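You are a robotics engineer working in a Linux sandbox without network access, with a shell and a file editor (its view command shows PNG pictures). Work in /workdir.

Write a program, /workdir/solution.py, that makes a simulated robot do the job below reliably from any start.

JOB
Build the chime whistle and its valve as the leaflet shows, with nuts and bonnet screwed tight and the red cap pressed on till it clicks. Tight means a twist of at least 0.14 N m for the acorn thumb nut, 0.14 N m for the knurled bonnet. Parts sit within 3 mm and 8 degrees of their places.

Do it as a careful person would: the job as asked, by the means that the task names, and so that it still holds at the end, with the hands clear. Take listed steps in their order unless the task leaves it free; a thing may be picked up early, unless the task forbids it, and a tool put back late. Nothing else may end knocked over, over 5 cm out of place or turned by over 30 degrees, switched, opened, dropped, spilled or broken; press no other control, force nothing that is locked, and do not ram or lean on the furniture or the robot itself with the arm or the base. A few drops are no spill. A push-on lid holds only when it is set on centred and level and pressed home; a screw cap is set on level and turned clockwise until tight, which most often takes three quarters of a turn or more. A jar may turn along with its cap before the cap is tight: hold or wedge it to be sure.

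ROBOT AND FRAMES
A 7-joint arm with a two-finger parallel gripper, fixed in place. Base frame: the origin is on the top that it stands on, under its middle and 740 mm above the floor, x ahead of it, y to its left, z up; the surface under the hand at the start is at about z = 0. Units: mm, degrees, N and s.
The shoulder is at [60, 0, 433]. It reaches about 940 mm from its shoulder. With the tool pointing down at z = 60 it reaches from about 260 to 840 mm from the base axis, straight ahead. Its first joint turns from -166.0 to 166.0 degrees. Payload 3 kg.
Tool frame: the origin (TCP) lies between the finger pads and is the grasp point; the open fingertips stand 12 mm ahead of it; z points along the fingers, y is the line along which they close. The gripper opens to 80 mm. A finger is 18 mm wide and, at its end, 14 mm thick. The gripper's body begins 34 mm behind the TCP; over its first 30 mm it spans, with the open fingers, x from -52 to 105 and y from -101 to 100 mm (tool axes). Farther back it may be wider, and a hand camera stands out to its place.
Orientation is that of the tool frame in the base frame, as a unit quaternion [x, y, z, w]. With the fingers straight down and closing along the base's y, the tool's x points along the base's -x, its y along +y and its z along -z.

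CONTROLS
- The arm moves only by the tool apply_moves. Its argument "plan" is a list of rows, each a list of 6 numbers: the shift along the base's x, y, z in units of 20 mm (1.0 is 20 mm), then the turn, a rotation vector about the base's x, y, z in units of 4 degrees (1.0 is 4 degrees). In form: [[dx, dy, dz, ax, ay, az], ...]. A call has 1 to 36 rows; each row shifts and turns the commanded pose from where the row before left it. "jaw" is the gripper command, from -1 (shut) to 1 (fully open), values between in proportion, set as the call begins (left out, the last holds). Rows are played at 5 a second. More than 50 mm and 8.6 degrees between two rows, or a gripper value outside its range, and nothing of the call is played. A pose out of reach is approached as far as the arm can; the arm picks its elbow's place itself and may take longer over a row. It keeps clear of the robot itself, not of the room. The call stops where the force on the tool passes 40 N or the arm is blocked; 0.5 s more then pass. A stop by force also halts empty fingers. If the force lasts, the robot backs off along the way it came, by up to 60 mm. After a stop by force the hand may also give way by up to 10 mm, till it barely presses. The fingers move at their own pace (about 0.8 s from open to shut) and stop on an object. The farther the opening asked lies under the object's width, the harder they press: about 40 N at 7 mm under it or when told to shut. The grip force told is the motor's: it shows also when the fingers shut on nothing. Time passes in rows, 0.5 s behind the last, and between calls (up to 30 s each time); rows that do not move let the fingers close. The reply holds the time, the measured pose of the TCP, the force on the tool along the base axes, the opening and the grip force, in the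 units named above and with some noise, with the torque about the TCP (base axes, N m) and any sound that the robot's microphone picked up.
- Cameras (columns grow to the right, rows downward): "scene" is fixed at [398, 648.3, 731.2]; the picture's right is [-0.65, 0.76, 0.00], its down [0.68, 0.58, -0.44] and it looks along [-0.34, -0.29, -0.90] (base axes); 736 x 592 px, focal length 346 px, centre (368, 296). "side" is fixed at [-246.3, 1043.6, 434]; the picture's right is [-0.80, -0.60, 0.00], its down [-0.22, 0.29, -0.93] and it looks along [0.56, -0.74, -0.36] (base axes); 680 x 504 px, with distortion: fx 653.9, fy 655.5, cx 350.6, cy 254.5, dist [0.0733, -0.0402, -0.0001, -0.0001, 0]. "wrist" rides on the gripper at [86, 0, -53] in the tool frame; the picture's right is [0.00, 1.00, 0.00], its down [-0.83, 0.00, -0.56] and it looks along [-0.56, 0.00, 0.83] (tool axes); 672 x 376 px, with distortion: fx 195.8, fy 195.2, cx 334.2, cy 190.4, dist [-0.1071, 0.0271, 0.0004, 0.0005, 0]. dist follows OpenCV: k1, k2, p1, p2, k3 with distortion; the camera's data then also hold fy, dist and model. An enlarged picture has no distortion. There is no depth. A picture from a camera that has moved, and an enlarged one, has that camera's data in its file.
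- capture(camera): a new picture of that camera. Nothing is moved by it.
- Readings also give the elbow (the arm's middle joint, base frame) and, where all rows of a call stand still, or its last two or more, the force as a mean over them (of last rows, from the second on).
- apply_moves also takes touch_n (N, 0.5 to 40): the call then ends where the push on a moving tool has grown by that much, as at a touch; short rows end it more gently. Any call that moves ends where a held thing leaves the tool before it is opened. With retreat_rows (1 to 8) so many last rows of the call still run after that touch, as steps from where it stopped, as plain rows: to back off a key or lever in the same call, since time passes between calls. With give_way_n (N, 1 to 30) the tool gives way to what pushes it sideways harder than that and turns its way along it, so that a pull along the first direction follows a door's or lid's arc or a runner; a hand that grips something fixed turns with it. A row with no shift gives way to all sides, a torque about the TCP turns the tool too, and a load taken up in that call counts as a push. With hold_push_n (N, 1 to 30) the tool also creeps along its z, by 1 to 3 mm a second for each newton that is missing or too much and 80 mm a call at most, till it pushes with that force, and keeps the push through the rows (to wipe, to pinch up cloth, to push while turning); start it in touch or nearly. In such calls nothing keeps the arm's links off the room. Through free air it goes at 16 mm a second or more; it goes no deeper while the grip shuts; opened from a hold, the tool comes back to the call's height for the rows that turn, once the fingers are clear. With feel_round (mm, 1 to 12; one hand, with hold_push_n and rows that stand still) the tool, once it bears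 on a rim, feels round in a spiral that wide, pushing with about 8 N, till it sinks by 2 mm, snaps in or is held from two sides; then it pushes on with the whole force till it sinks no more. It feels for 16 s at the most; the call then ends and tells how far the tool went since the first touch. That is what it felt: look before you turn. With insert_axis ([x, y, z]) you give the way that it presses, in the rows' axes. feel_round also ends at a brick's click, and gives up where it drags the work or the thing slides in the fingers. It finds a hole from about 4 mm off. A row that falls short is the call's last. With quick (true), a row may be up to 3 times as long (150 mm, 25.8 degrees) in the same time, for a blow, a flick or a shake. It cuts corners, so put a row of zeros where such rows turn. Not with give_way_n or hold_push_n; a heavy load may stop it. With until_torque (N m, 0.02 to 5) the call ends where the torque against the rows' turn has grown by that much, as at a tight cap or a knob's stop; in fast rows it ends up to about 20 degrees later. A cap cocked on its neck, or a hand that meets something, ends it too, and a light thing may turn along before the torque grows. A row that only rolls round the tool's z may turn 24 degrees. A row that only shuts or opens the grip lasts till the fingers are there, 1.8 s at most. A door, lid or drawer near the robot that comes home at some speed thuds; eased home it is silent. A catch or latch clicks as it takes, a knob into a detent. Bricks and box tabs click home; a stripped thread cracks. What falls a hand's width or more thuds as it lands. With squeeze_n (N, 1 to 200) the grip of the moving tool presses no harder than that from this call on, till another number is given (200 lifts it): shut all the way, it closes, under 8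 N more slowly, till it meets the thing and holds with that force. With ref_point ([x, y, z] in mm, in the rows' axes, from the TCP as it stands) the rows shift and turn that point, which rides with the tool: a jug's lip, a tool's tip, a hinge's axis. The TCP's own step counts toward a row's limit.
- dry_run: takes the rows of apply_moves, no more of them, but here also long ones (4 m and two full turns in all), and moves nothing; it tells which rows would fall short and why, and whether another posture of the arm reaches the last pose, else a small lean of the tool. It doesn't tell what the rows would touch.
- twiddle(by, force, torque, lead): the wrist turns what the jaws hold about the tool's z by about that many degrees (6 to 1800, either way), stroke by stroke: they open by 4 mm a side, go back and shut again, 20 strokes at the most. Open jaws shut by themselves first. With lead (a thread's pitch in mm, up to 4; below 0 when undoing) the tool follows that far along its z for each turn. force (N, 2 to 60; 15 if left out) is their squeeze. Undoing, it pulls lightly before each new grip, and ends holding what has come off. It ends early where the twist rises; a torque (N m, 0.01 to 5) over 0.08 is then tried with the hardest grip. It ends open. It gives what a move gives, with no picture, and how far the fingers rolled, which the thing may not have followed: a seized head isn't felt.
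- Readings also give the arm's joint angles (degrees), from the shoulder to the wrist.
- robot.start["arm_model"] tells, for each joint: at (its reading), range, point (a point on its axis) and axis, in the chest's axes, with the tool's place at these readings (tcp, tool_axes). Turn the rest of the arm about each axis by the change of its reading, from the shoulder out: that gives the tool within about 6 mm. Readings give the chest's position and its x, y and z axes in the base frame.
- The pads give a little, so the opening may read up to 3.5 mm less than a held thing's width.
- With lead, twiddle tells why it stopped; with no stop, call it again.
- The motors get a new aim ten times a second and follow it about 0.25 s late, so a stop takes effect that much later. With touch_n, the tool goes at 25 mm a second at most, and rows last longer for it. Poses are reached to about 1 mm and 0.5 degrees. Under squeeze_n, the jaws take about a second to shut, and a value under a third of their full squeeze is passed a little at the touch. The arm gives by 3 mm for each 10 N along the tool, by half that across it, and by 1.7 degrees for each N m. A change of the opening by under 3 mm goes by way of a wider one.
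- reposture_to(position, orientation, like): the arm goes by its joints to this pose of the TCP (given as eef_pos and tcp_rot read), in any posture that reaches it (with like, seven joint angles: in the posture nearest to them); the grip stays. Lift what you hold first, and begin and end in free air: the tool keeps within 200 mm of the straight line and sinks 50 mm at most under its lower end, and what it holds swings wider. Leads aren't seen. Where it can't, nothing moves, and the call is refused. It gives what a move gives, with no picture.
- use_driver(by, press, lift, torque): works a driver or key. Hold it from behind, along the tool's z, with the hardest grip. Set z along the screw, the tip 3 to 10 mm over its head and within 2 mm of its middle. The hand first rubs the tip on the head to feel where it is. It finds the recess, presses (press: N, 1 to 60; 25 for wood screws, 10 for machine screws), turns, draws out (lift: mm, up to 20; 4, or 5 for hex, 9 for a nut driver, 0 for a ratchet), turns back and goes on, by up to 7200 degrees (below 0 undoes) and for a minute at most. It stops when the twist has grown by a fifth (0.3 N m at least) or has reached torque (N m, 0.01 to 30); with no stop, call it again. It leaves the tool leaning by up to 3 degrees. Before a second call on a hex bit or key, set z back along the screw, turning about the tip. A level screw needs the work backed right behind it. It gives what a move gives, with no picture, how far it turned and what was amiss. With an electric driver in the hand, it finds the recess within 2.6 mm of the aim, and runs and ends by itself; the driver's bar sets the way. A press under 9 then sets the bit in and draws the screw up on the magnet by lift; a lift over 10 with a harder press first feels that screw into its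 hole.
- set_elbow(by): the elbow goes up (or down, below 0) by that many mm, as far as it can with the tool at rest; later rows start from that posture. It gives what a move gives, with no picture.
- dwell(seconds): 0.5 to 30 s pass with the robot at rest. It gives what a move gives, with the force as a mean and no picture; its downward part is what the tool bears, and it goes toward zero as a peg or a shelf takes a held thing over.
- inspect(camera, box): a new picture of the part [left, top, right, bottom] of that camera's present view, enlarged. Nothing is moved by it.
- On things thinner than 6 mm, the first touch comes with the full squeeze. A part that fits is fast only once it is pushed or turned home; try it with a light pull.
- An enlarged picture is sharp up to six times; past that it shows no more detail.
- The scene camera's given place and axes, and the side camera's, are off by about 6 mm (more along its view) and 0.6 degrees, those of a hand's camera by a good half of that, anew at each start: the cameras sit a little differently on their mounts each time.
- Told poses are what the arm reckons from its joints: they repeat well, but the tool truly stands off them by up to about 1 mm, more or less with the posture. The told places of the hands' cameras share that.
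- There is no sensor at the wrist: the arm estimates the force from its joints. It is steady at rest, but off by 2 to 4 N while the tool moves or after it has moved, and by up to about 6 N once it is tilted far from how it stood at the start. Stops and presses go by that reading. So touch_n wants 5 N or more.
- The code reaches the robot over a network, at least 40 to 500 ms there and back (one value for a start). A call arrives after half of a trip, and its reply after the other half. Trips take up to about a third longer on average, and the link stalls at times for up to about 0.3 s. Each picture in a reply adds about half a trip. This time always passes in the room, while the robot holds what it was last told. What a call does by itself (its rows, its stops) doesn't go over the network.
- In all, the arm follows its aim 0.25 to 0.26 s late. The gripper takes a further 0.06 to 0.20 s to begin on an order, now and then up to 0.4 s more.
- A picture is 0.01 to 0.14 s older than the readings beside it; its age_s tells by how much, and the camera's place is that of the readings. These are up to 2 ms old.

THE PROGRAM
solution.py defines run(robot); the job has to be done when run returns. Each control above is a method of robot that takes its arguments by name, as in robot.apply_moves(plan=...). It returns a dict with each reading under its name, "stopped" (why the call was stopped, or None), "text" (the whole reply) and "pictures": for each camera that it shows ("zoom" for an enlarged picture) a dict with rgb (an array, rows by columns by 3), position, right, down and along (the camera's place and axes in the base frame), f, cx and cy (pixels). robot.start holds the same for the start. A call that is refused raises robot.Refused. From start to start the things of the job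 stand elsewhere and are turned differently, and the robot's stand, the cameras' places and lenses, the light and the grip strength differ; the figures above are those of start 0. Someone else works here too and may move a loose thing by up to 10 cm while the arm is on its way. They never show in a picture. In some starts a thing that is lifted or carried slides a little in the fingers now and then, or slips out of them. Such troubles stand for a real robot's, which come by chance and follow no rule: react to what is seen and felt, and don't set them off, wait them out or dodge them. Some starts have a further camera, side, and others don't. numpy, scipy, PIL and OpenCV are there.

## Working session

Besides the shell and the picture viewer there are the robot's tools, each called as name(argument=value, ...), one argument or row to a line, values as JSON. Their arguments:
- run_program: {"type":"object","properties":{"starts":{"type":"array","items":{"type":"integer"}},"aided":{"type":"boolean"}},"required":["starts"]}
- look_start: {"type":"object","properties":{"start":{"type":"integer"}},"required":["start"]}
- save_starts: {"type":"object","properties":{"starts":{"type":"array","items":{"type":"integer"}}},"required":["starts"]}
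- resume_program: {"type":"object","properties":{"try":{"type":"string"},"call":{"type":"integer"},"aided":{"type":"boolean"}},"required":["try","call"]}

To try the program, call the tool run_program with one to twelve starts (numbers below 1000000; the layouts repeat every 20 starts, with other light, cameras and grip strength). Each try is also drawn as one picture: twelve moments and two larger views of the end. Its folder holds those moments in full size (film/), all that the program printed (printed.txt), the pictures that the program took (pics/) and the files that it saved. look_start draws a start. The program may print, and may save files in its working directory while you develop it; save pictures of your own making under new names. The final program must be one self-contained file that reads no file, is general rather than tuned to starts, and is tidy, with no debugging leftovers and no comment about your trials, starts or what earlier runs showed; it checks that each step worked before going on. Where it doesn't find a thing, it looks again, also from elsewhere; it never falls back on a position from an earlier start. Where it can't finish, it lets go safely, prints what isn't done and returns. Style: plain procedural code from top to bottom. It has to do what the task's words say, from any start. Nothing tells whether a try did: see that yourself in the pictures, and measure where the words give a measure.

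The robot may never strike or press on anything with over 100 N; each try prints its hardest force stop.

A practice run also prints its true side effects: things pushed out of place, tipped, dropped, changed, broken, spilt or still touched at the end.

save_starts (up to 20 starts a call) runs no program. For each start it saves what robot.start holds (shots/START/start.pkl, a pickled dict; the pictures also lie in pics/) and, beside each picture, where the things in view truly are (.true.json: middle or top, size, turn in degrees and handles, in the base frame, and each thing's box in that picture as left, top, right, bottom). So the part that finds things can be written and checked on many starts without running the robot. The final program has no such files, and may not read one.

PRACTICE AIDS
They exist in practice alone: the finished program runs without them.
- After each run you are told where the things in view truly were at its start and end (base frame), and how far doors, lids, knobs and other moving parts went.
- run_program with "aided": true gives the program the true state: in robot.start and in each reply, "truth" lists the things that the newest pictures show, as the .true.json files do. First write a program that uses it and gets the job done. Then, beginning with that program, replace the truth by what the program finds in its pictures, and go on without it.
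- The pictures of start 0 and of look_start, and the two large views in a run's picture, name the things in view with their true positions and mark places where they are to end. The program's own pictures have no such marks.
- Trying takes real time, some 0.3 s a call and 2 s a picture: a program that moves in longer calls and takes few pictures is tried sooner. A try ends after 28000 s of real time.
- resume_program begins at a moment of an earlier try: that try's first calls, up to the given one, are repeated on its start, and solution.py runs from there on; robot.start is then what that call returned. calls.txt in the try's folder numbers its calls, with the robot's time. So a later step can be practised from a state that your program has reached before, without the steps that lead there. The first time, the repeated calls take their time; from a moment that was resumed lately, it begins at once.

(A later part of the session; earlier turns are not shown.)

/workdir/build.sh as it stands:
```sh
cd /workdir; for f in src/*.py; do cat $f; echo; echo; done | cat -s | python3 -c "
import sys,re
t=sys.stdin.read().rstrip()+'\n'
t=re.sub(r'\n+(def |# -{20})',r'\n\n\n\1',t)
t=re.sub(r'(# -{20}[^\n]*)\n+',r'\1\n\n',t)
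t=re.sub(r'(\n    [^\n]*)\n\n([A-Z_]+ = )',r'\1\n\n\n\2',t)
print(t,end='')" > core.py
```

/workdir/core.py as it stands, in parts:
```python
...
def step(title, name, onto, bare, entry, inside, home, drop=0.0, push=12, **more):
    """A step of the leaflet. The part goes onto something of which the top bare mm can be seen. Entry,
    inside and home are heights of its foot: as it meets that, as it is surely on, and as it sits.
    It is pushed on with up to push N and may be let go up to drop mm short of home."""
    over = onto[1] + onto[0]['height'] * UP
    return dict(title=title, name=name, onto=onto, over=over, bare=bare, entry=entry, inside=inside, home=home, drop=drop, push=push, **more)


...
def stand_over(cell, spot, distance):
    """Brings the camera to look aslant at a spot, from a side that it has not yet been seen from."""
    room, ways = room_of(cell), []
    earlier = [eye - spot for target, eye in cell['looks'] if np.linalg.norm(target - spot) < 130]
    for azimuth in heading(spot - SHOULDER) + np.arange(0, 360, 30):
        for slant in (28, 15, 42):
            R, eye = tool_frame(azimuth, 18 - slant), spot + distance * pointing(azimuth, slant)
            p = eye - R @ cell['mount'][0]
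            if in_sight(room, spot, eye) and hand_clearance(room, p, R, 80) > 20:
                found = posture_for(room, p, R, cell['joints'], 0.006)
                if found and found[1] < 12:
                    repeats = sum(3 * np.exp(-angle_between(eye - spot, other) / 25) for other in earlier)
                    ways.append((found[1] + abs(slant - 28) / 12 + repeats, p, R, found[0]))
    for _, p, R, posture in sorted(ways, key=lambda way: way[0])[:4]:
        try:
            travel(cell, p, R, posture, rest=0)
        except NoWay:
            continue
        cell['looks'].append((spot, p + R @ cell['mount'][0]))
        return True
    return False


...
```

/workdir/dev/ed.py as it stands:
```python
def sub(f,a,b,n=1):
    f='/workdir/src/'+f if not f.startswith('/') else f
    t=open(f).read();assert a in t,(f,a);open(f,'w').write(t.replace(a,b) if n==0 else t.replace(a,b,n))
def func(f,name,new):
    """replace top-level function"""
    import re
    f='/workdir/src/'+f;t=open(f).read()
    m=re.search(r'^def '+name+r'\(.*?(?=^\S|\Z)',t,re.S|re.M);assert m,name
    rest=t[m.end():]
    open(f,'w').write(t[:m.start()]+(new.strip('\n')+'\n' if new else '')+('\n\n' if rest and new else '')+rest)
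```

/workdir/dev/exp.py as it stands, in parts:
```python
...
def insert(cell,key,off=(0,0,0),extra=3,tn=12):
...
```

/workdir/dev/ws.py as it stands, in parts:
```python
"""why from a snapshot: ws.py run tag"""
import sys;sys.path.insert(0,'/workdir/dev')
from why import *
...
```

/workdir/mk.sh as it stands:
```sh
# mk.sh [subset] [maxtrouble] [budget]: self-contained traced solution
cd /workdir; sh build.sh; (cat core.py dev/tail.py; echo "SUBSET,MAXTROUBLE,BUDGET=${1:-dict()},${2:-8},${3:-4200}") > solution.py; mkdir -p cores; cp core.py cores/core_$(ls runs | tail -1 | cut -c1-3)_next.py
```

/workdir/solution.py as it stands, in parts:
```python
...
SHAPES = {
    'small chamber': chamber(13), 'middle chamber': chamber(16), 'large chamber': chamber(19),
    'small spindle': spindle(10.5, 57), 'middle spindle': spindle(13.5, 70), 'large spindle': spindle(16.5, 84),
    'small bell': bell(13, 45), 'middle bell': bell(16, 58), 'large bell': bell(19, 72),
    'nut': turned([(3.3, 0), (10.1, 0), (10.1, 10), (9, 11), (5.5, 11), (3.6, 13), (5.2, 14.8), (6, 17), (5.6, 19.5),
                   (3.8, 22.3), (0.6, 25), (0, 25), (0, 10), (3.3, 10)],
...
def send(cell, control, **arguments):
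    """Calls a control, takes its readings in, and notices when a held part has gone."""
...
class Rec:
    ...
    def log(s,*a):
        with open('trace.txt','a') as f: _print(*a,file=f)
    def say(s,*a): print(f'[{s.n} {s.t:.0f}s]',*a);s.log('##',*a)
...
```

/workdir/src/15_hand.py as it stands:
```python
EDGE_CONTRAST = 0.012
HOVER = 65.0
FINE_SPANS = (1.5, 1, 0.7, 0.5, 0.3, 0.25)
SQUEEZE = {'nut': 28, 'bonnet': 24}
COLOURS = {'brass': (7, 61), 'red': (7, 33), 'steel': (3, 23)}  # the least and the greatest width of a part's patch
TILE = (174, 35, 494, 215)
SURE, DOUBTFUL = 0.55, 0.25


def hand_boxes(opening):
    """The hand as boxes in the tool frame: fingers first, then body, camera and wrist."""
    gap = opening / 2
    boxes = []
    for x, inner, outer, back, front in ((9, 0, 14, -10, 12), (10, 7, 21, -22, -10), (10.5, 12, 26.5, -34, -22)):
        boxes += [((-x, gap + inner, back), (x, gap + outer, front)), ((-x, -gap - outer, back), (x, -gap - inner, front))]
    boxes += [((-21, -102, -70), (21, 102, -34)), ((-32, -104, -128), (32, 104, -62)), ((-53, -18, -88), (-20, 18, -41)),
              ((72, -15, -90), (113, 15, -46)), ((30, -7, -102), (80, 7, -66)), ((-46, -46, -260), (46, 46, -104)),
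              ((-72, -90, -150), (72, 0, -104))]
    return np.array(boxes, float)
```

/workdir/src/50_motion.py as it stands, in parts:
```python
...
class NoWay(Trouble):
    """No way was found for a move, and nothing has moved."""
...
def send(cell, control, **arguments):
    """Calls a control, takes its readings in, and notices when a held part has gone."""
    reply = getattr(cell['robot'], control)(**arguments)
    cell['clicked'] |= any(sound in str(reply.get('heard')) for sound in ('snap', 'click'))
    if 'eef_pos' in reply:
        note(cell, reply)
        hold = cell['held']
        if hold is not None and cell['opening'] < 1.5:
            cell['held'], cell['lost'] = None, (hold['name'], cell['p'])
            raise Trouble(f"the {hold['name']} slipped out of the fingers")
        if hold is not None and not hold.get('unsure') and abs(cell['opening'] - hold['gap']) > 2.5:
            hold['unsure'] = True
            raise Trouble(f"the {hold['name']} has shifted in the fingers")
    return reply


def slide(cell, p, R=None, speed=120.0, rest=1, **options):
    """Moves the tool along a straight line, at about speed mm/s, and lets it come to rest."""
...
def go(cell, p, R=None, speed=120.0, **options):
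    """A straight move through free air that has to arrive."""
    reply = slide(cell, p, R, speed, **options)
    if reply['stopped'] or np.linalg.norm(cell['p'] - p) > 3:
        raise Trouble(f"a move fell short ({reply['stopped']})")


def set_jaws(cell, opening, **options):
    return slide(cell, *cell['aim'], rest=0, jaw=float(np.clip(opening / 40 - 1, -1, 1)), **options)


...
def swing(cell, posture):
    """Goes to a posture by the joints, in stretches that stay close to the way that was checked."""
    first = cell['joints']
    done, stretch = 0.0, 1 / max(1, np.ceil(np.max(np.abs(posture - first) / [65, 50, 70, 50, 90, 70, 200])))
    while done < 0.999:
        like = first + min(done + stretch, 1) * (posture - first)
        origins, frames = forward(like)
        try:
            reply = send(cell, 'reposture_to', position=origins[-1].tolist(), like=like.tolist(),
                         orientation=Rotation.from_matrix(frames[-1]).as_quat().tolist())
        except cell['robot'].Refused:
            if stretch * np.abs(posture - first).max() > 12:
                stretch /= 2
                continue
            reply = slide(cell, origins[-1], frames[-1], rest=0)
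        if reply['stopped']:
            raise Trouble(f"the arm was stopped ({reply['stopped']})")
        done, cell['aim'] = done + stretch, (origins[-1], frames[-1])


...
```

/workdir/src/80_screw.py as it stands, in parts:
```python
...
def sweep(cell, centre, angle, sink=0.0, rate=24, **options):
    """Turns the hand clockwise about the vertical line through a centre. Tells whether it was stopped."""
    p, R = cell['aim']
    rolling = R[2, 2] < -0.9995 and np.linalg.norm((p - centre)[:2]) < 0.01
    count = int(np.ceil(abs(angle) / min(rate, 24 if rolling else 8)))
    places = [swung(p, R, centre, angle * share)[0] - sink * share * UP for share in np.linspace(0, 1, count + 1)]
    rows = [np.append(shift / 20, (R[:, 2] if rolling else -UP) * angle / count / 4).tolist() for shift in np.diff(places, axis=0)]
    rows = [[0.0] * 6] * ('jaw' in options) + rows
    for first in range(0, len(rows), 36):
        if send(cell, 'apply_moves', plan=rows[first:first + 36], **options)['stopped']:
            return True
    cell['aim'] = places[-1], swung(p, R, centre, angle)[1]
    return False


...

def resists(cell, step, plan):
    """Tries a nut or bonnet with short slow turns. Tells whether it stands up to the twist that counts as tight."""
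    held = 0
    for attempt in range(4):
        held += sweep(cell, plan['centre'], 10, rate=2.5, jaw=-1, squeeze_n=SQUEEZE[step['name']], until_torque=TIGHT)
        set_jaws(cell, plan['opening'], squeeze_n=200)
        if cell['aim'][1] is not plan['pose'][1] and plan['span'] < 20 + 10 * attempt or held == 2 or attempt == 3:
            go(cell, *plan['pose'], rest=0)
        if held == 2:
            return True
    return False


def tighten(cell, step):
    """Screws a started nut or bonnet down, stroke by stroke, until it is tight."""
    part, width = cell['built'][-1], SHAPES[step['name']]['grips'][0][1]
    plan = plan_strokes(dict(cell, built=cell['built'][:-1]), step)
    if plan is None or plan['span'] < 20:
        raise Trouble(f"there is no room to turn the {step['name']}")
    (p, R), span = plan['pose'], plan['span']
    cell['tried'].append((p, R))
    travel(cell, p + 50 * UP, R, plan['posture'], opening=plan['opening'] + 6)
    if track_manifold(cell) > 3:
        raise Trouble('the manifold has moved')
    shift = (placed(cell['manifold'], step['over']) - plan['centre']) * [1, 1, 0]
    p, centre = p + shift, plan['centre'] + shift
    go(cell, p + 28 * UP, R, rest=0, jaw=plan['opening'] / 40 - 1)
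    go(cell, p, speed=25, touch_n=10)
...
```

```bash
cd /workdir; export OMP_NUM_THREADS=1; cat > /tmp/e.py <<'E'
import sys;sys.path.insert(0,'/workdir/dev')
from ed import *
sub('15_hand.py',"SQUEEZE = {'nut': 28, 'bonnet': 24}","SQUEEZE = {'nut': 28, 'bonnet': 24}\nPITCH, TIGHT = 1.0, 0.14")
sub('50_motion.py',"""    reply = getattr(cell['robot'], control)(**arguments)
""","""    try:
        reply = getattr(cell['robot'], control)(**arguments)
    except cell['robot'].Refused as reason:
        raise NoWay(f'{control} was refused ({reason})')
""")
sub('50_motion.py',"except cell['robot'].Refused:\n","except NoWay:\n")
sub('50_motion.py',"""    reply = slide(cell, p, R, speed, **options)
    if reply['stopped'] or np.linalg.norm(cell['p'] - p) > 3:""","""    reply = slide(cell, p, R, speed, **options)
    if not reply['stopped'] and 3 < np.linalg.norm(cell['p'] - p) < 8:
        cell['aim'] = cell['p'], cell['aim'][1]
        reply = slide(cell, p, R, speed, **options)
    if reply['stopped'] or np.linalg.norm(cell['p'] - p) > 3:""")
func('80_screw.py','resists','''def resists(cell, step, plan):
    """Tries a nut or bonnet with short slow turns. Tells whether it stands up to the twist that counts as tight."""
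    held = 0
    for _ in range(4):
        held += sweep(cell, plan['centre'], 10, rate=2.5, jaw=-1, squeeze_n=SQUEEZE[step['name']], until_torque=TIGHT)
        set_jaws(cell, plan['opening'], squeeze_n=200)
        go(cell, *plan['pose'], rest=0)
        if held == 2:
            return True
    return False
''')
E
python3 /tmp/e.py; sh build.sh; cat dev/why.py dev/ws.py; python3 dev/ws.py 023_start113 9 2>&1 | tail -30; cat runs/023_start113/printed.txt | tail
```

```text
import sys;sys.path.insert(0,'/workdir/dev')
from pl import *
import collections
def why(cell,p,st):
    print(p['name'],p['foot'],p['axis'],'man',cell['manifold'],relative(cell['manifold'],p['foot']),'leaf',relative(cell['leaflet'],p['foot']))
    room=room_of(cell,p,False);n=collections.defaultdict(list);keys={}
    for cost,key,hold,R in grasps(p,st is None):
        q=p['foot']-R@hold['foot'];n['all'].append(key[0]);way = unit(UP - R[:, 2]) if R[2, 2] > -0.9 else UP
        if hand_clearance(room,q,R,hold['width']+8)<.6: continue
        n['clear'].append(key[0])
        if min(hand_clearance(room, q + d * way, R, hold['width'] + 8) for d in (12, 30, HOVER)) < 0.6: continue
        n['clearup'].append(key[0])
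        if not posture_for(room,q,R,cell['joints']): continue
        n['reach'].append(key[0]);high=posture_for(room,q,R,cell['joints'],onward=[q+HOVER*way])
        if not high: continue
        n['hover'].append(key[0])
        if not freed(dict(cell, held=hold, opening=hold['width']), room, q + HOVER * way, R, high[0], 110): continue
        n['raised'].append(key[0]);keys[key]=hold
    print('  ',{k:(len(v),sorted(set(v),key=str) if k!='all' else '') for k,v in n.items()})
    vp=core.viewpoint
    if st is None: return
    for key in list(keys)[::max(1,len(keys)//5)]:
        c=[0]
        def v(*a): c[0]+=1;return vp(*a)
        core.viewpoint=v;r=plan_placing(cell,room,keys[key],st);core.viewpoint=vp;print('  ',key,'ways',c[0],r and round(r['cost'],1))
if __name__=='__main__':
  for lay,k in eval(sys.argv[1]):
    m,cell=world(lay,k,0,float(sys.argv[2]) if len(sys.argv)>2 else 0);st=STEPS[k];p=[q for q in cell['loose'] if q['name']==st['name']][0]
    print(lay,end=' ');why(cell,p,st);why(cell,p,None)
"""why from a snapshot: ws.py run tag"""
import sys;sys.path.insert(0,'/workdir/dev')
from why import *
def load(run,k): return pickle.load(open(glob.glob(f'/workdir/runs/{run}*/state_{k}_*.pkl')[0],'rb'))
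if __name__=='__main__':
    k=int(sys.argv[2]);cell=load(sys.argv[1],k);st=STEPS[k]
    for p in cell['loose']: print(p['name'],p['foot'],p['axis'],round(p['merit'],2))
    print('wall',cell['wall'],'boards',cell['boards'])
    for p in cell['loose']:
        if p['name']==st['name']: why(cell,p,st);why(cell,p,None)
bonnet [ 466.94 -725.51   13.  ] [0.99 0.12 0.  ] 0.73
nut [ 449.79 -754.65   10.  ] [-0.  0.  1.] 0.73
nut [ 466.26 -666.72   14.39] [ 0.87 -0.04 -0.49] 0.75
nut [ 186.97 -714.34   10.  ] [0. 0. 1.] 0.77
cap [ 258.36 -600.69    0.  ] [-0.  0.  1.] 0.65
spring [ 361.66 -600.37   10.  ] [0. 0. 1.] 0.85
plunger [ 148.84 -529.59    0.  ] [-0.  0.  1.] 0.66
plunger [487.93 145.48   0.  ] [-0.  0.  1.] 0.52
wall [ 690.   -310.      0.14] boards [array([ 320.2 , -110.01,  167.98]), array([ 302.3 , -717.45,    8.59])]
nut [ 449.79 -754.65   10.  ] [-0.  0.  1.] man [ 262.39 -399.68  340.9 ] [ 293.25 -274.08   10.  ] leaf [  -7.6  -361.99   10.  ]
   {'all': (3456, ''), 'clear': (435, [-12, -20, -27, -33, 0, 10, 20, 27, 34, 41, 48]), 'clearup': (429, [-12, -20, -27, -33, 0, 10, 20, 27, 34, 41, 48])}
nut [ 449.79 -754.65   10.  ] [-0.  0.  1.] man [ 262.39 -399.68  340.9 ] [ 293.25 -274.08   10.  ] leaf [  -7.6  -361.99   10.  ]
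   {'all': (3456, ''), 'clear': (435, [-12, -20, -27, -33, 0, 10, 20, 27, 34, 41, 48]), 'clearup': (429, [-12, -20, -27, -33, 0, 10, 20, 27, 34, 41, 48])}
nut [ 466.26 -666.72   14.39] [ 0.87 -0.04 -0.49] man [ 262.39 -399.68  340.9 ] [ 280.04 -185.6    14.39] leaf [   8.51 -274.     14.39]
   {'all': (915, '')}
nut [ 466.26 -666.72   14.39] [ 0.87 -0.04 -0.49] man [ 262.39 -399.68  340.9 ] [ 280.04 -185.6    14.39] leaf [   8.51 -274.     14.39]
   {'all': (1440, '')}
nut [ 186.97 -714.34   10.  ] [0. 0. 1.] man [ 262.39 -399.68  340.9 ] [  31.71 -322.01   10.  ] leaf [-270.58 -322.77   10.  ]
   {'all': (3456, ''), 'clear': (611, [-12, -20, -27, -33, 0, 10, 20, 27, 34, 41, 48]), 'clearup': (611, [-12, -20, -27, -33, 0, 10, 20, 27, 34, 41, 48]), 'reach': (501, [-12, -20, -27, -33, 0, 10, 20, 27, 34, 41, 48]), 'hover': (501, [-12, -20, -27, -33, 0, 10, 20, 27, 34, 41, 48]), 'raised': (501, [-12, -20, -27, -33, 0, 10, 20, 27, 34, 41, 48])}
   (0, (10.3, 20.2), 0, 3) ways 1 0.2
   (10, (10.3, 20.2), 0, 6) ways 1 0.4
   (-12, (8, 20.2), 0, 8) ways 1 0.4
   (27, (10.3, 20.2), 0, 6) ways 1 0.7
   (-27, (10.3, 20.2), 0, 6) ways 1 0.5
   (48, (10.3, 20.2), 0, 8) ways 1 1.3
nut [ 186.97 -714.34   10.  ] [0. 0. 1.] man [ 262.39 -399.68  340.9 ] [  31.71 -322.01   10.  ] leaf [-270.58 -322.77   10.  ]
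   {'all': (3456, ''), 'clear': (611, [-12, -20, -27, -33, 0, 10, 20, 27, 34, 41, 48]), 'clearup': (611, [-12, -20, -27, -33, 0, 10, 20, 27, 34, 41, 48]), 'reach': (501, [-12, -20, -27, -33, 0, 10, 20, 27, 34, 41, 48]), 'hover': (501, [-12, -20, -27, -33, 0, 10, 20, 27, 34, 41, 48]), 'raised': (501, [-12, -20, -27, -33, 0, 10, 20, 27, 34, 41, 48])}
[337 570s] nut on the middle bell: the nut cannot be taken
[337 570s] nut on the middle bell: the nut cannot be taken
[337 570s] nut on the middle bell: the nut cannot be taken
[337 570s] nut on the middle bell: the nut cannot be taken
[337 570s] nut on the middle bell: the nut cannot be taken
[337 570s] nut on the middle bell: the nut cannot be taken
[337 570s] nut on the middle bell: the nut cannot be taken
[337 570s] nut on the middle bell: the nut cannot be taken
[337 570s] Stopping: dev: too many tries. Not done: nut on the middle bell, nut on the large bell, spring, plunger, bonnet, red cap.
[340 604s] end, real 1295 cpu 229
```

View /workdir/runs/023_start113/film.png

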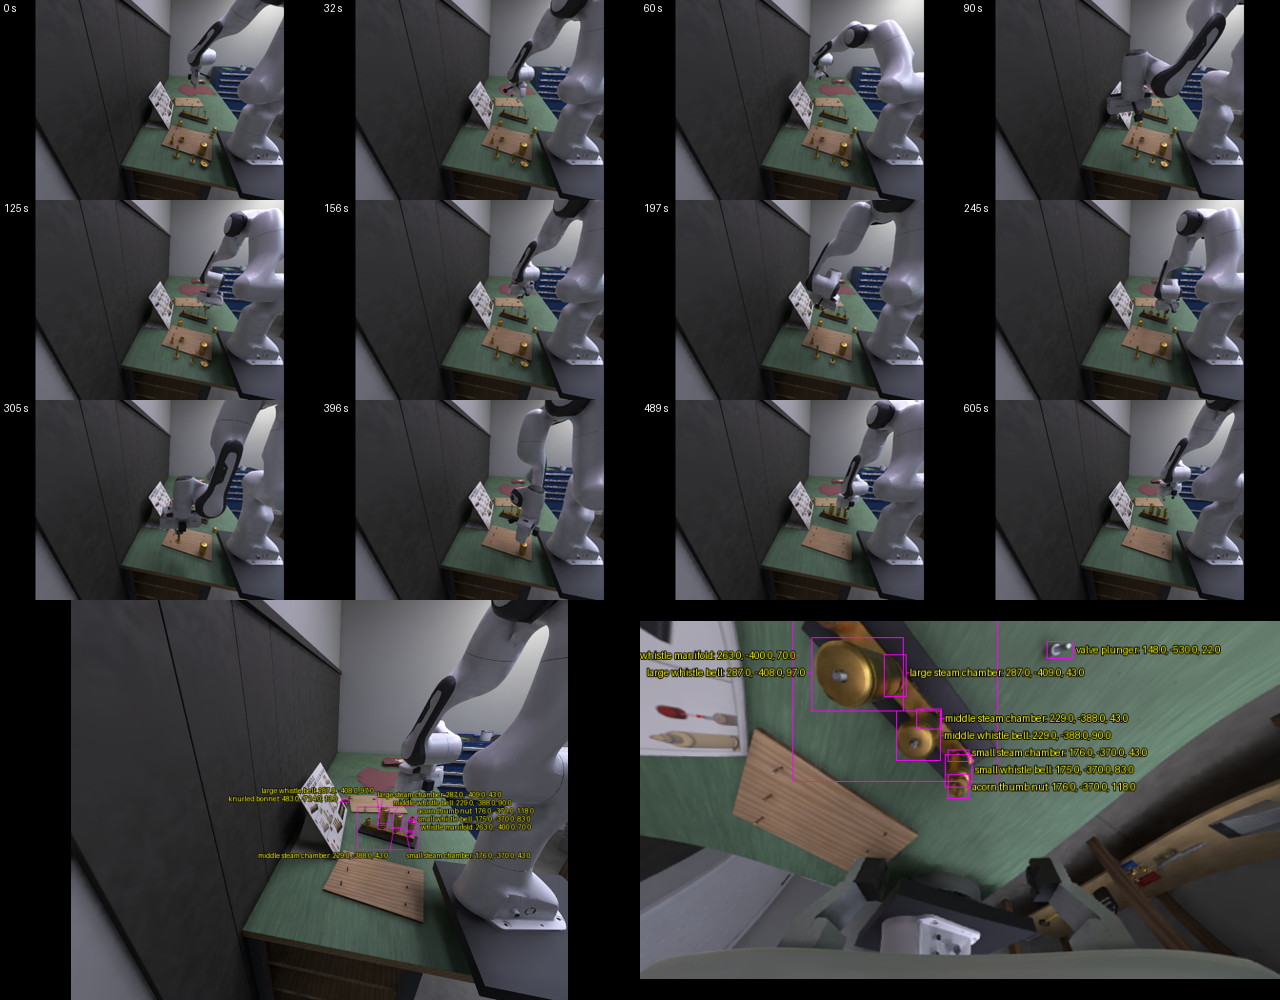

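```bash
cd /workdir; export OMP_NUM_THREADS=1; cat > dev/exp.py <<'E'

# ---- twist staircase (practice only)
_resists,_sweep=resists,sweep
DONE=set()
def stairs(cell,centre,name,tag,reps):
    p,R=cell['aim'];o=SHAPES[name]['grips'][0][1]+7;res={}
    for rep in range(reps):
        for thr in (0.06,0.1,0.14,0.18,0.22,0.27):
            res.setdefault(thr,[]).append(int(_sweep(cell,centre,10,rate=2.5,jaw=-1,squeeze_n=SQUEEZE[name],until_torque=thr)))
            set_jaws(cell,o,squeeze_n=200);go(cell,p,R,rest=0)
    cell['robot'].say('STAIRS',name,tag,{k:sum(v) for k,v in res.items()},'of',reps)
def resists(cell,step,plan):
    r=_resists(cell,step,plan);cell['robot'].log('## resists',r)
    if not r: cell['robot'].say('not resisting',step['title'])
    if (step['name'],1) not in DONE: DONE.add((step['name'],1));stairs(cell,plan['centre'],step['name'],'tight',3)
    return r
def sweep(cell,centre,angle,*a,**k):
    name={28:'nut',24:'bonnet'}.get(k.get('squeeze_n'))
    if name=='nut' and (name,0) not in DONE: DONE.add((name,0));stairs(cell,centre,name,'free',2)
    return _sweep(cell,centre,angle,*a,**k)
E
cat dev/smoke.py; sh mk.sh; cat dev/exp.py >> solution.py; timeout 550 python3 dev/smoke.py 2 "[0,3,6,9,12,13,14,15]" 2>&1 | tail -30
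```

```text
"""runs solution.py on the mock: smoke.py layout [subset]"""
import sys,runpy;sys.path.insert(0,'/workdir/dev')
from mock import *
os.makedirs('/tmp/smoke_start1',exist_ok=True);os.chdir('/tmp/smoke_start1')
t=open('/workdir/solution.py').read()
if len(sys.argv)>2: t+=f'\nSUBSET={{1:{sys.argv[2]}}}\n'
open('s.py','w').write(t);runpy.run_path('s.py')['run'](Mock(int(sys.argv[1])))
   [seat] nut on the small bell [-0.23 -0.21] -1.8 0.0 lean 10 turned 195.00000000000006
   [LIMIT] [343.22 109.47 148.94] [ 102.    5.  -75.  167.   29.   20. -170.]
[240 314s] STAIRS nut free {0.06: 0, 0.1: 0, 0.14: 0, 0.18: 0, 0.22: 0, 0.27: 0} of 2
   [HIT] -6.5 [342.79 110.39 120.15] 0
   [HIT] -6.3 [342.89 110.33 120.13] 0
   [HIT] -6.6 [342.98 110.25 120.1 ] 0
[242 324s] nut on the small bell: the nut is not between the fingers
   [HIT] -5.2 [342.98 110.25 130.1 ] 0
   [HIT] -3.0 [342.98 110.25 140.1 ] 0
   [LIMIT] [343.34 109.53 148.94] [ 101.    5.  -75.  167.   29.   20. -170.]
   [HIT] -6.5 [342.91 110.45 120.15] 0
   [HIT] -6.3 [343.01 110.39 120.13] 0
   [HIT] -6.5 [343.1  110.31 120.1 ] 0
[257 353s] nut on the small bell: the nut is not between the fingers
   [HIT] -5.2 [343.1  110.31 130.1 ] 0
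   [HIT] -3.0 [343.1  110.31 140.1 ] 0
   [LIMIT] [341.87 109.91 120.33] [  32.   22.   -3.  146.  159.   -4. -139.]
   [LIMIT] [341.87 109.91 120.33] [  32.   22.   -3.  146.  160.   -4. -140.]
   [LIMIT] [341.87 109.91 120.33] [  33.   22.   -3.  146.  157.   -4. -137.]
   [LIMIT] [342.56 109.11 120.55] [  -8.   21.   38.  160.   83.   -6. -143.]
   [LIMIT] [341.87 109.91 120.33] [  32.   22.   -3.  146.  159.   -4. -139.]
   [LIMIT] [341.87 109.91 120.33] [  32.   22.   -3.  146.  159.   -4. -140.]
[351 606s] STAIRS nut tight {0.06: 3, 0.1: 3, 0.14: 3, 0.18: 3, 0.22: 3, 0.27: 3} of 3
   [seat] spring [ 0.   -0.02] 8.0 0.0 lean 0 turned None
[377 636s] plunger: the plunger is not in sight
   [seat] plunger [ 0.27 -0.01] -0.0 0.0 lean 0 turned None
   [seat] bonnet [ 0.06 -0.39] -1.8 0.0 lean 20 turned 90.00000000000001
[528 868s] STAIRS bonnet tight {0.06: 3, 0.1: 3, 0.14: 3, 0.18: 3, 0.22: 3, 0.27: 3} of 3
   [seat] red cap [0.2  0.25] -0.8 0.0 lean 0 turned None
[566 911s] end, real 96 cpu 97
```

```bash
cd /workdir; export OMP_NUM_THREADS=1; cat > /tmp/e.py <<'E'
import sys;sys.path.insert(0,'/workdir/dev')
from ed import *
sub('80_screw.py',"""    rows = [[0.0] * 6] * ('jaw' in options) + rows
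    for first in range(0, len(rows), 36):
        if send(cell, 'apply_moves', plan=rows[first:first + 36], **options)['stopped']:
            return True
""","""    if send(cell, 'apply_moves', plan=[[0.0] * 6] * ('jaw' in options) + rows, **options)['stopped']:
        return True
""")
sub('80_screw.py',"(p, R), span = plan['pose'], plan['span']","(p, R), span = plan['pose'], min(plan['span'], 275)")
E
python3 /tmp/e.py;  sh mk.sh "dict()" 8 5000; cat dev/exp.py >> solution.py; timeout 550 python3 dev/smoke.py 2 "[0,3,6,9]" 2>&1 | tail -12
```

```text
[240 314s] STAIRS nut free {0.06: 0, 0.1: 0, 0.14: 0, 0.18: 0, 0.22: 0, 0.27: 0} of 2
   [LIMIT] [341.74 110.15 120.37] [ 32.  23.  11. 155.  98. -12. -12.]
   [LIMIT] [341.74 110.15 120.37] [ 48.  21.  -4. 159.  85.  -7.   4.]
   [LIMIT] [341.74 110.15 120.37] [ 47.  21.  -3. 159.  85.  -7.   4.]
   [LIMIT] [341.74 110.15 120.37] [ 48.  21.  -4. 159.  85.  -7.   4.]
   [LIMIT] [341.74 110.15 120.37] [ 48.  21.  -3. 159.  85.  -7.   4.]
   [LIMIT] [341.74 110.15 120.37] [ 48.  21.  -4. 159.  85.  -7.   4.]
   [LIMIT] [341.74 110.15 120.37] [ 48.  21.  -3. 159.  85.  -7.   4.]
   [LIMIT] [341.74 110.15 120.37] [ 48.  21.  -4. 159.  85.  -7.   4.]
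[318 539s] STAIRS nut tight {0.06: 3, 0.1: 3, 0.14: 3, 0.18: 3, 0.22: 3, 0.27: 3} of 3
   [LIMIT] [343.21 109.44 183.17] [ 110.    7.  -82.  167.   35.   22. -174.]
[324 546s] end, real 72 cpu 73
```

run_program(
  starts=[100,102,108,111],
  aided=true,
)

```text
start 100: the program ran to its end; ended at 1377 s after 808 calls; force stops 0; side effects: none; picture: runs/024_start100/film.png
truly, at the start (base frame, mm): whistle manifold middle [354.0, 301.0, 70.0], turned -83.0 degrees; small steam chamber middle [125.0, 365.0, 11.0], turned 69.0 degrees; small whistle spindle middle [127.0, 622.0, 9.0], turned 82.0 degrees; small whistle bell middle [529.0, 566.0, 23.0], turned 33.0 degrees; middle steam chamber middle [265.0, 470.0, 11.0], turned 145.0 degrees; middle whistle spindle middle [269.0, 742.0, 35.0], turned 119.0 degrees; middle whistle bell middle [249.0, 362.0, 29.0], turned -115.0 degrees; large steam chamber middle [185.0, 554.0, 21.0], turned 106.0 degrees; large whistle spindle middle [468.0, 591.0, 52.0], turned 167.0 degrees; large whistle bell middle [215.0, 278.0, 36.0], turned -34.0 degrees; valve spring middle [238.0, 175.0, 15.0], turned 52.0 degrees; valve plunger middle [304.0, 152.0, 6.0], turned -159.0 degrees; acorn thumb nut middle [295.0, -64.0, 23.0], turned -150.0 degrees; acorn thumb nut middle [231.0, -138.0, 13.0], turned -129.0 degrees; acorn thumb nut middle [209.0, 36.0, 23.0], turned 102.0 degrees; knurled bonnet middle [377.0, -113.0, 17.0], turned -97.0 degrees
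truly, at the end (base frame, mm): whistle manifold middle [353.0, 301.0, 70.0], turned -83.0 degrees; small steam chamber middle [343.0, 393.0, 42.0], turned 44.0 degrees; small whistle spindle middle [343.0, 393.0, 72.0], turned -158.0 degrees; small whistle bell middle [342.0, 393.0, 83.0], turned 17.0 degrees; middle steam chamber middle [350.0, 337.0, 42.0], turned 132.0 degrees; middle whistle spindle middle [349.0, 337.0, 79.0], turned 84.0 degrees; middle whistle bell middle [349.0, 337.0, 90.0], turned -116.0 degrees; large steam chamber middle [356.0, 275.0, 43.0], turned 62.0 degrees; large whistle spindle middle [356.0, 275.0, 86.0], turned 152.0 degrees; large whistle bell middle [356.0, 276.0, 97.0], turned -32.0 degrees; valve plunger middle [365.0, 210.0, 88.0], turned 96.0 degrees; acorn thumb nut middle [349.0, 337.0, 131.0], turned -97.0 degrees; acorn thumb nut middle [356.0, 275.0, 145.0], turned -3.0 degrees; acorn thumb nut middle [342.0, 393.0, 118.0], turned 177.0 degrees; knurled bonnet middle [364.0, 210.0, 73.0], turned -65.0 degrees; red valve cap middle [365.0, 210.0, 109.0], turned 156.0 degrees
[352 520s] STAIRS nut free {0.06: 2, 0.1: 2, 0.14: 0, 0.18: 0, 0.22: 0, 0.27: 1} of 2
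[433 669s] STAIRS nut tight {0.06: 3, 0.1: 3, 0.14: 2, 0.18: 3, 0.22: 2, 0.27: 0} of 3
[627 1035s] plunger: the plunger does not go on
[777 1336s] STAIRS bonnet tight {0.06: 3, 0.1: 3, 0.14: 2, 0.18: 2, 0.22: 2, 0.27: 1} of 3
[808 1377s] end, real 2991 cpu 97

start 102: the program ran to its end; ended at 1524 s after 812 calls; force stops 1, the hardest at 40 N; side effects: none; picture: runs/024_start102/film.png
truly, at the start (base frame, mm): whistle manifold middle [411.0, 48.0, 70.0], turned -42.0 degrees; small steam chamber middle [533.0, 351.0, 11.0], turned -114.0 degrees; small whistle spindle middle [626.0, 109.0, 39.0], turned -84.0 degrees; small whistle bell middle [776.0, 41.0, 13.0], turned -145.0 degrees; middle steam chamber middle [564.0, 279.0, 21.0], turned -55.0 degrees; middle whistle spindle middle [766.0, 273.0, 35.0], turned 80.0 degrees; middle whistle bell middle [863.0, 116.0, 15.0], turned 80.0 degrees; large steam chamber middle [536.0, 102.0, 11.0], turned -3.0 degrees; large whistle spindle middle [692.0, 376.0, 42.0], turned 37.0 degrees; large whistle bell middle [440.0, 196.0, 36.0], turned -43.0 degrees; valve spring middle [266.0, -373.0, 25.0], turned -96.0 degrees; valve plunger middle [474.0, -103.0, 22.0], turned 19.0 degrees; acorn thumb nut middle [215.0, -111.0, 23.0], turned -158.0 degrees; acorn thumb nut middle [388.0, -104.0, 13.0], turned -59.0 degrees; acorn thumb nut middle [310.0, -27.0, 13.0], turned 99.0 degrees; knurled bonnet middle [162.0, -229.0, 27.0], turned -59.0 degrees
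truly, at the end (base frame, mm): whistle manifold middle [410.0, 49.0, 70.0], turned -43.0 degrees; small steam chamber middle [343.0, 111.0, 42.0], turned -118.0 degrees; small whistle spindle middle [343.0, 111.0, 72.0], turned -106.0 degrees; small whistle bell middle [342.0, 111.0, 83.0], turned -159.0 degrees; middle steam chamber middle [384.0, 73.0, 42.0], turned -73.0 degrees; middle whistle spindle middle [384.0, 73.0, 79.0], turned 75.0 degrees; middle whistle bell middle [384.0, 73.0, 90.0], turned -125.0 degrees; large steam chamber middle [429.0, 31.0, 42.0], turned -6.0 degrees; large whistle spindle middle [430.0, 31.0, 86.0], turned 4.0 degrees; large whistle bell middle [429.0, 31.0, 97.0], turned -63.0 degrees; valve spring middle [478.0, -14.0, 59.0], turned -55.0 degrees; valve plunger middle [478.0, -13.0, 88.0], turned -14.0 degrees; acorn thumb nut middle [429.0, 31.0, 145.0], turned 106.0 degrees; acorn thumb nut middle [384.0, 73.0, 131.0], turned -81.0 degrees; acorn thumb nut middle [342.0, 111.0, 118.0], turned 102.0 degrees; knurled bonnet middle [478.0, -14.0, 73.0], turned 14.0 degrees
[376 613s] STAIRS nut free {0.06: 1, 0.1: 1, 0.14: 0, 0.18: 0, 0.22: 0, 0.27: 0} of 2
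[457 783s] STAIRS nut tight {0.06: 3, 0.1: 2, 0.14: 1, 0.18: 2, 0.22: 1, 0.27: 0} of 3
[585 1075s] not resisting nut on the large bell
[586 1077s] nut on the large bell: the hand was stopped as it turned the nut
[782 1481s] STAIRS bonnet tight {0.06: 3, 0.1: 3, 0.14: 2, 0.18: 3, 0.22: 2, 0.27: 1} of 3
[812 1524s] end, real 3284 cpu 117

start 108: the program ran to its end; ended at 285 s after 169 calls; force stops 0; side effects: none; picture: runs/024_start108/film.png
truly, at the start (base frame, mm): whistle manifold middle [283.0, 354.0, 70.0], turned 17.0 degrees; small steam chamber middle [140.0, 558.0, 11.0], turned 109.0 degrees; small whistle spindle middle [198.0, 515.0, 29.0], turned 79.0 degrees; small whistle bell middle [238.0, 507.0, 23.0], turned 177.0 degrees; middle steam chamber middle [151.0, 751.0, 11.0], turned -41.0 degrees; middle whistle spindle middle [275.0, 693.0, 45.0], turned 74.0 degrees; middle whistle bell middle [112.0, 628.0, 29.0], turned -51.0 degrees; large steam chamber middle [500.0, 652.0, 11.0], turned -63.0 degrees; large whistle spindle middle [420.0, 774.0, 52.0], turned -156.0 degrees; large whistle bell middle [414.0, 516.0, 36.0], turned 54.0 degrees; valve spring middle [491.0, 107.0, 6.0], turned 110.0 degrees; valve plunger middle [300.0, 229.0, 22.0], turned -59.0 degrees; acorn thumb nut middle [403.0, -12.0, 13.0], turned -132.0 degrees; acorn thumb nut middle [224.0, 73.0, 23.0], turned -11.0 degrees; acorn thumb nut middle [285.0, 140.0, 23.0], turned -74.0 degrees; knurled bonnet middle [347.0, -35.0, 13.0], turned 13.0 degrees
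truly, at the end (base frame, mm): whistle manifold middle [283.0, 354.0, 70.0], turned 17.0 degrees; small steam chamber middle [195.0, 327.0, 43.0], turned 91.0 degrees; small whistle spindle middle [198.0, 515.0, 29.0], turned 79.0 degrees; small whistle bell middle [238.0, 507.0, 23.0], turned 177.0 degrees; middle steam chamber middle [249.0, 343.0, 43.0], turned -60.0 degrees; middle whistle spindle middle [275.0, 693.0, 45.0], turned 74.0 degrees; middle whistle bell middle [112.0, 628.0, 29.0], turned -51.0 degrees; large steam chamber middle [559.0, 631.0, 11.0], turned -63.0 degrees; large whistle spindle middle [420.0, 774.0, 52.0], turned -156.0 degrees; large whistle bell middle [414.0, 516.0, 36.0], turned 54.0 degrees; valve spring middle [491.0, 107.0, 6.0], turned 110.0 degrees; valve plunger middle [300.0, 229.0, 22.0], turned -59.0 degrees; acorn thumb nut middle [403.0, -12.0, 13.0], turned -132.0 degrees; acorn thumb nut middle [224.0, 73.0, 23.0], turned -11.0 degrees; acorn thumb nut middle [285.0, 140.0, 23.0], turned -74.0 degrees; knurled bonnet middle [347.0, -35.0, 13.0], turned 13.0 degrees
[137 228s] large chamber: the large chamber was not gripped
[152 249s] large chamber: the large chamber cannot be taken
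[152 249s] large chamber: the large chamber cannot be taken
[152 249s] large chamber: the large chamber cannot be taken
[152 249s] large chamber: the large chamber cannot be taken
[152 249s] large chamber: the large chamber cannot be taken
[152 249s] large chamber: the large chamber cannot be taken
[152 249s] large chamber: the large chamber cannot be taken
[152 249s] Stopping: dev: too many tries. Not done: large chamber, small spindle, middle spindle, large spindle, small bell, middle bell, large bell, nut on the small bell, nut on the middle bell, nut on the large bell, spring, plunger, bonnet, red cap.
[155 284s] end, real 505 cpu 92

start 111: the program ran to its end; ended at 1759 s after 862 calls; force stops 4, the hardest at 40 N; side effects: none; picture: runs/024_start111/film.png
truly, at the start (base frame, mm): whistle manifold middle [358.0, -75.0, 70.0], turned -134.0 degrees; small steam chamber middle [565.0, 290.0, 21.0], turned 164.0 degrees; small whistle spindle middle [596.0, 95.0, 39.0], turned 142.0 degrees; small whistle bell middle [745.0, 9.0, 13.0], turned 34.0 degrees; middle steam chamber middle [528.0, 228.0, 21.0], turned -51.0 degrees; middle whistle spindle middle [716.0, 173.0, 35.0], turned -150.0 degrees; middle whistle bell middle [310.0, 25.0, 29.0], turned 7.0 degrees; large steam chamber middle [393.0, 184.0, 14.0], turned -70.0 degrees; large whistle spindle middle [405.0, 260.0, 12.0], turned 36.0 degrees; large whistle bell middle [633.0, 299.0, 18.0], turned 130.0 degrees; valve spring middle [206.0, -499.0, 15.0], turned -110.0 degrees; valve plunger middle [108.0, -437.0, 22.0], turned -111.0 degrees; acorn thumb nut middle [253.0, -57.0, 13.0], turned 161.0 degrees; acorn thumb nut middle [32.0, -283.0, 23.0],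 turned -131.0 degrees; acorn thumb nut middle [380.0, -221.0, 13.0], turned 28.0 degrees; knurled bonnet middle [218.0, -182.0, 17.0], turned 100.0 degrees
truly, at the end (base frame, mm): whistle manifold middle [356.0, -73.0, 70.0], turned -134.0 degrees; small steam chamber middle [420.0, -6.0, 42.0], turned 130.0 degrees; small whistle spindle middle [420.0, -6.0, 72.0], turned 137.0 degrees; small whistle bell middle [420.0, -6.0, 83.0], turned -84.0 degrees; middle steam chamber middle [381.0, -47.0, 42.0], turned -84.0 degrees; middle whistle spindle middle [381.0, -47.0, 79.0], turned -147.0 degrees; middle whistle bell middle [381.0, -47.0, 90.0], turned 2.0 degrees; large steam chamber middle [339.0, -92.0, 42.0], turned -112.0 degrees; large whistle spindle middle [339.0, -92.0, 86.0], turned -50.0 degrees; large whistle bell middle [339.0, -92.0, 97.0], turned -108.0 degrees; valve spring middle [293.0, -139.0, 59.0], turned -129.0 degrees; valve plunger middle [293.0, -139.0, 88.0], turned 36.0 degrees; acorn thumb nut middle [381.0, -47.0, 131.0], turned 12.0 degrees; acorn thumb nut middle [420.0, -6.0, 118.0], turned -28.0 degrees; acorn thumb nut middle [338.0, -92.0, 145.0], turned 51.0 degrees; knurled bonnet middle [293.0, -140.0, 73.0], turned 96.0 degrees
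[397 703s] STAIRS nut free {0.06: 2, 0.1: 0, 0.14: 0, 0.18: 0, 0.22: 0, 0.27: 0} of 2
[414 768s] nut on the small bell: the hand was stopped as it turned the nut
[423 785s] nut on the small bell: the hand was stopped as it turned the nut
[495 894s] STAIRS nut tight {0.06: 3, 0.1: 3, 0.14: 3, 0.18: 3, 0.22: 2, 0.27: 2} of 3
[803 1653s] STAIRS bonnet tight {0.06: 3, 0.1: 3, 0.14: 3, 0.18: 0, 0.22: 0, 0.27: 0} of 3
[862 1759s] end, real 3654 cpu 156
```

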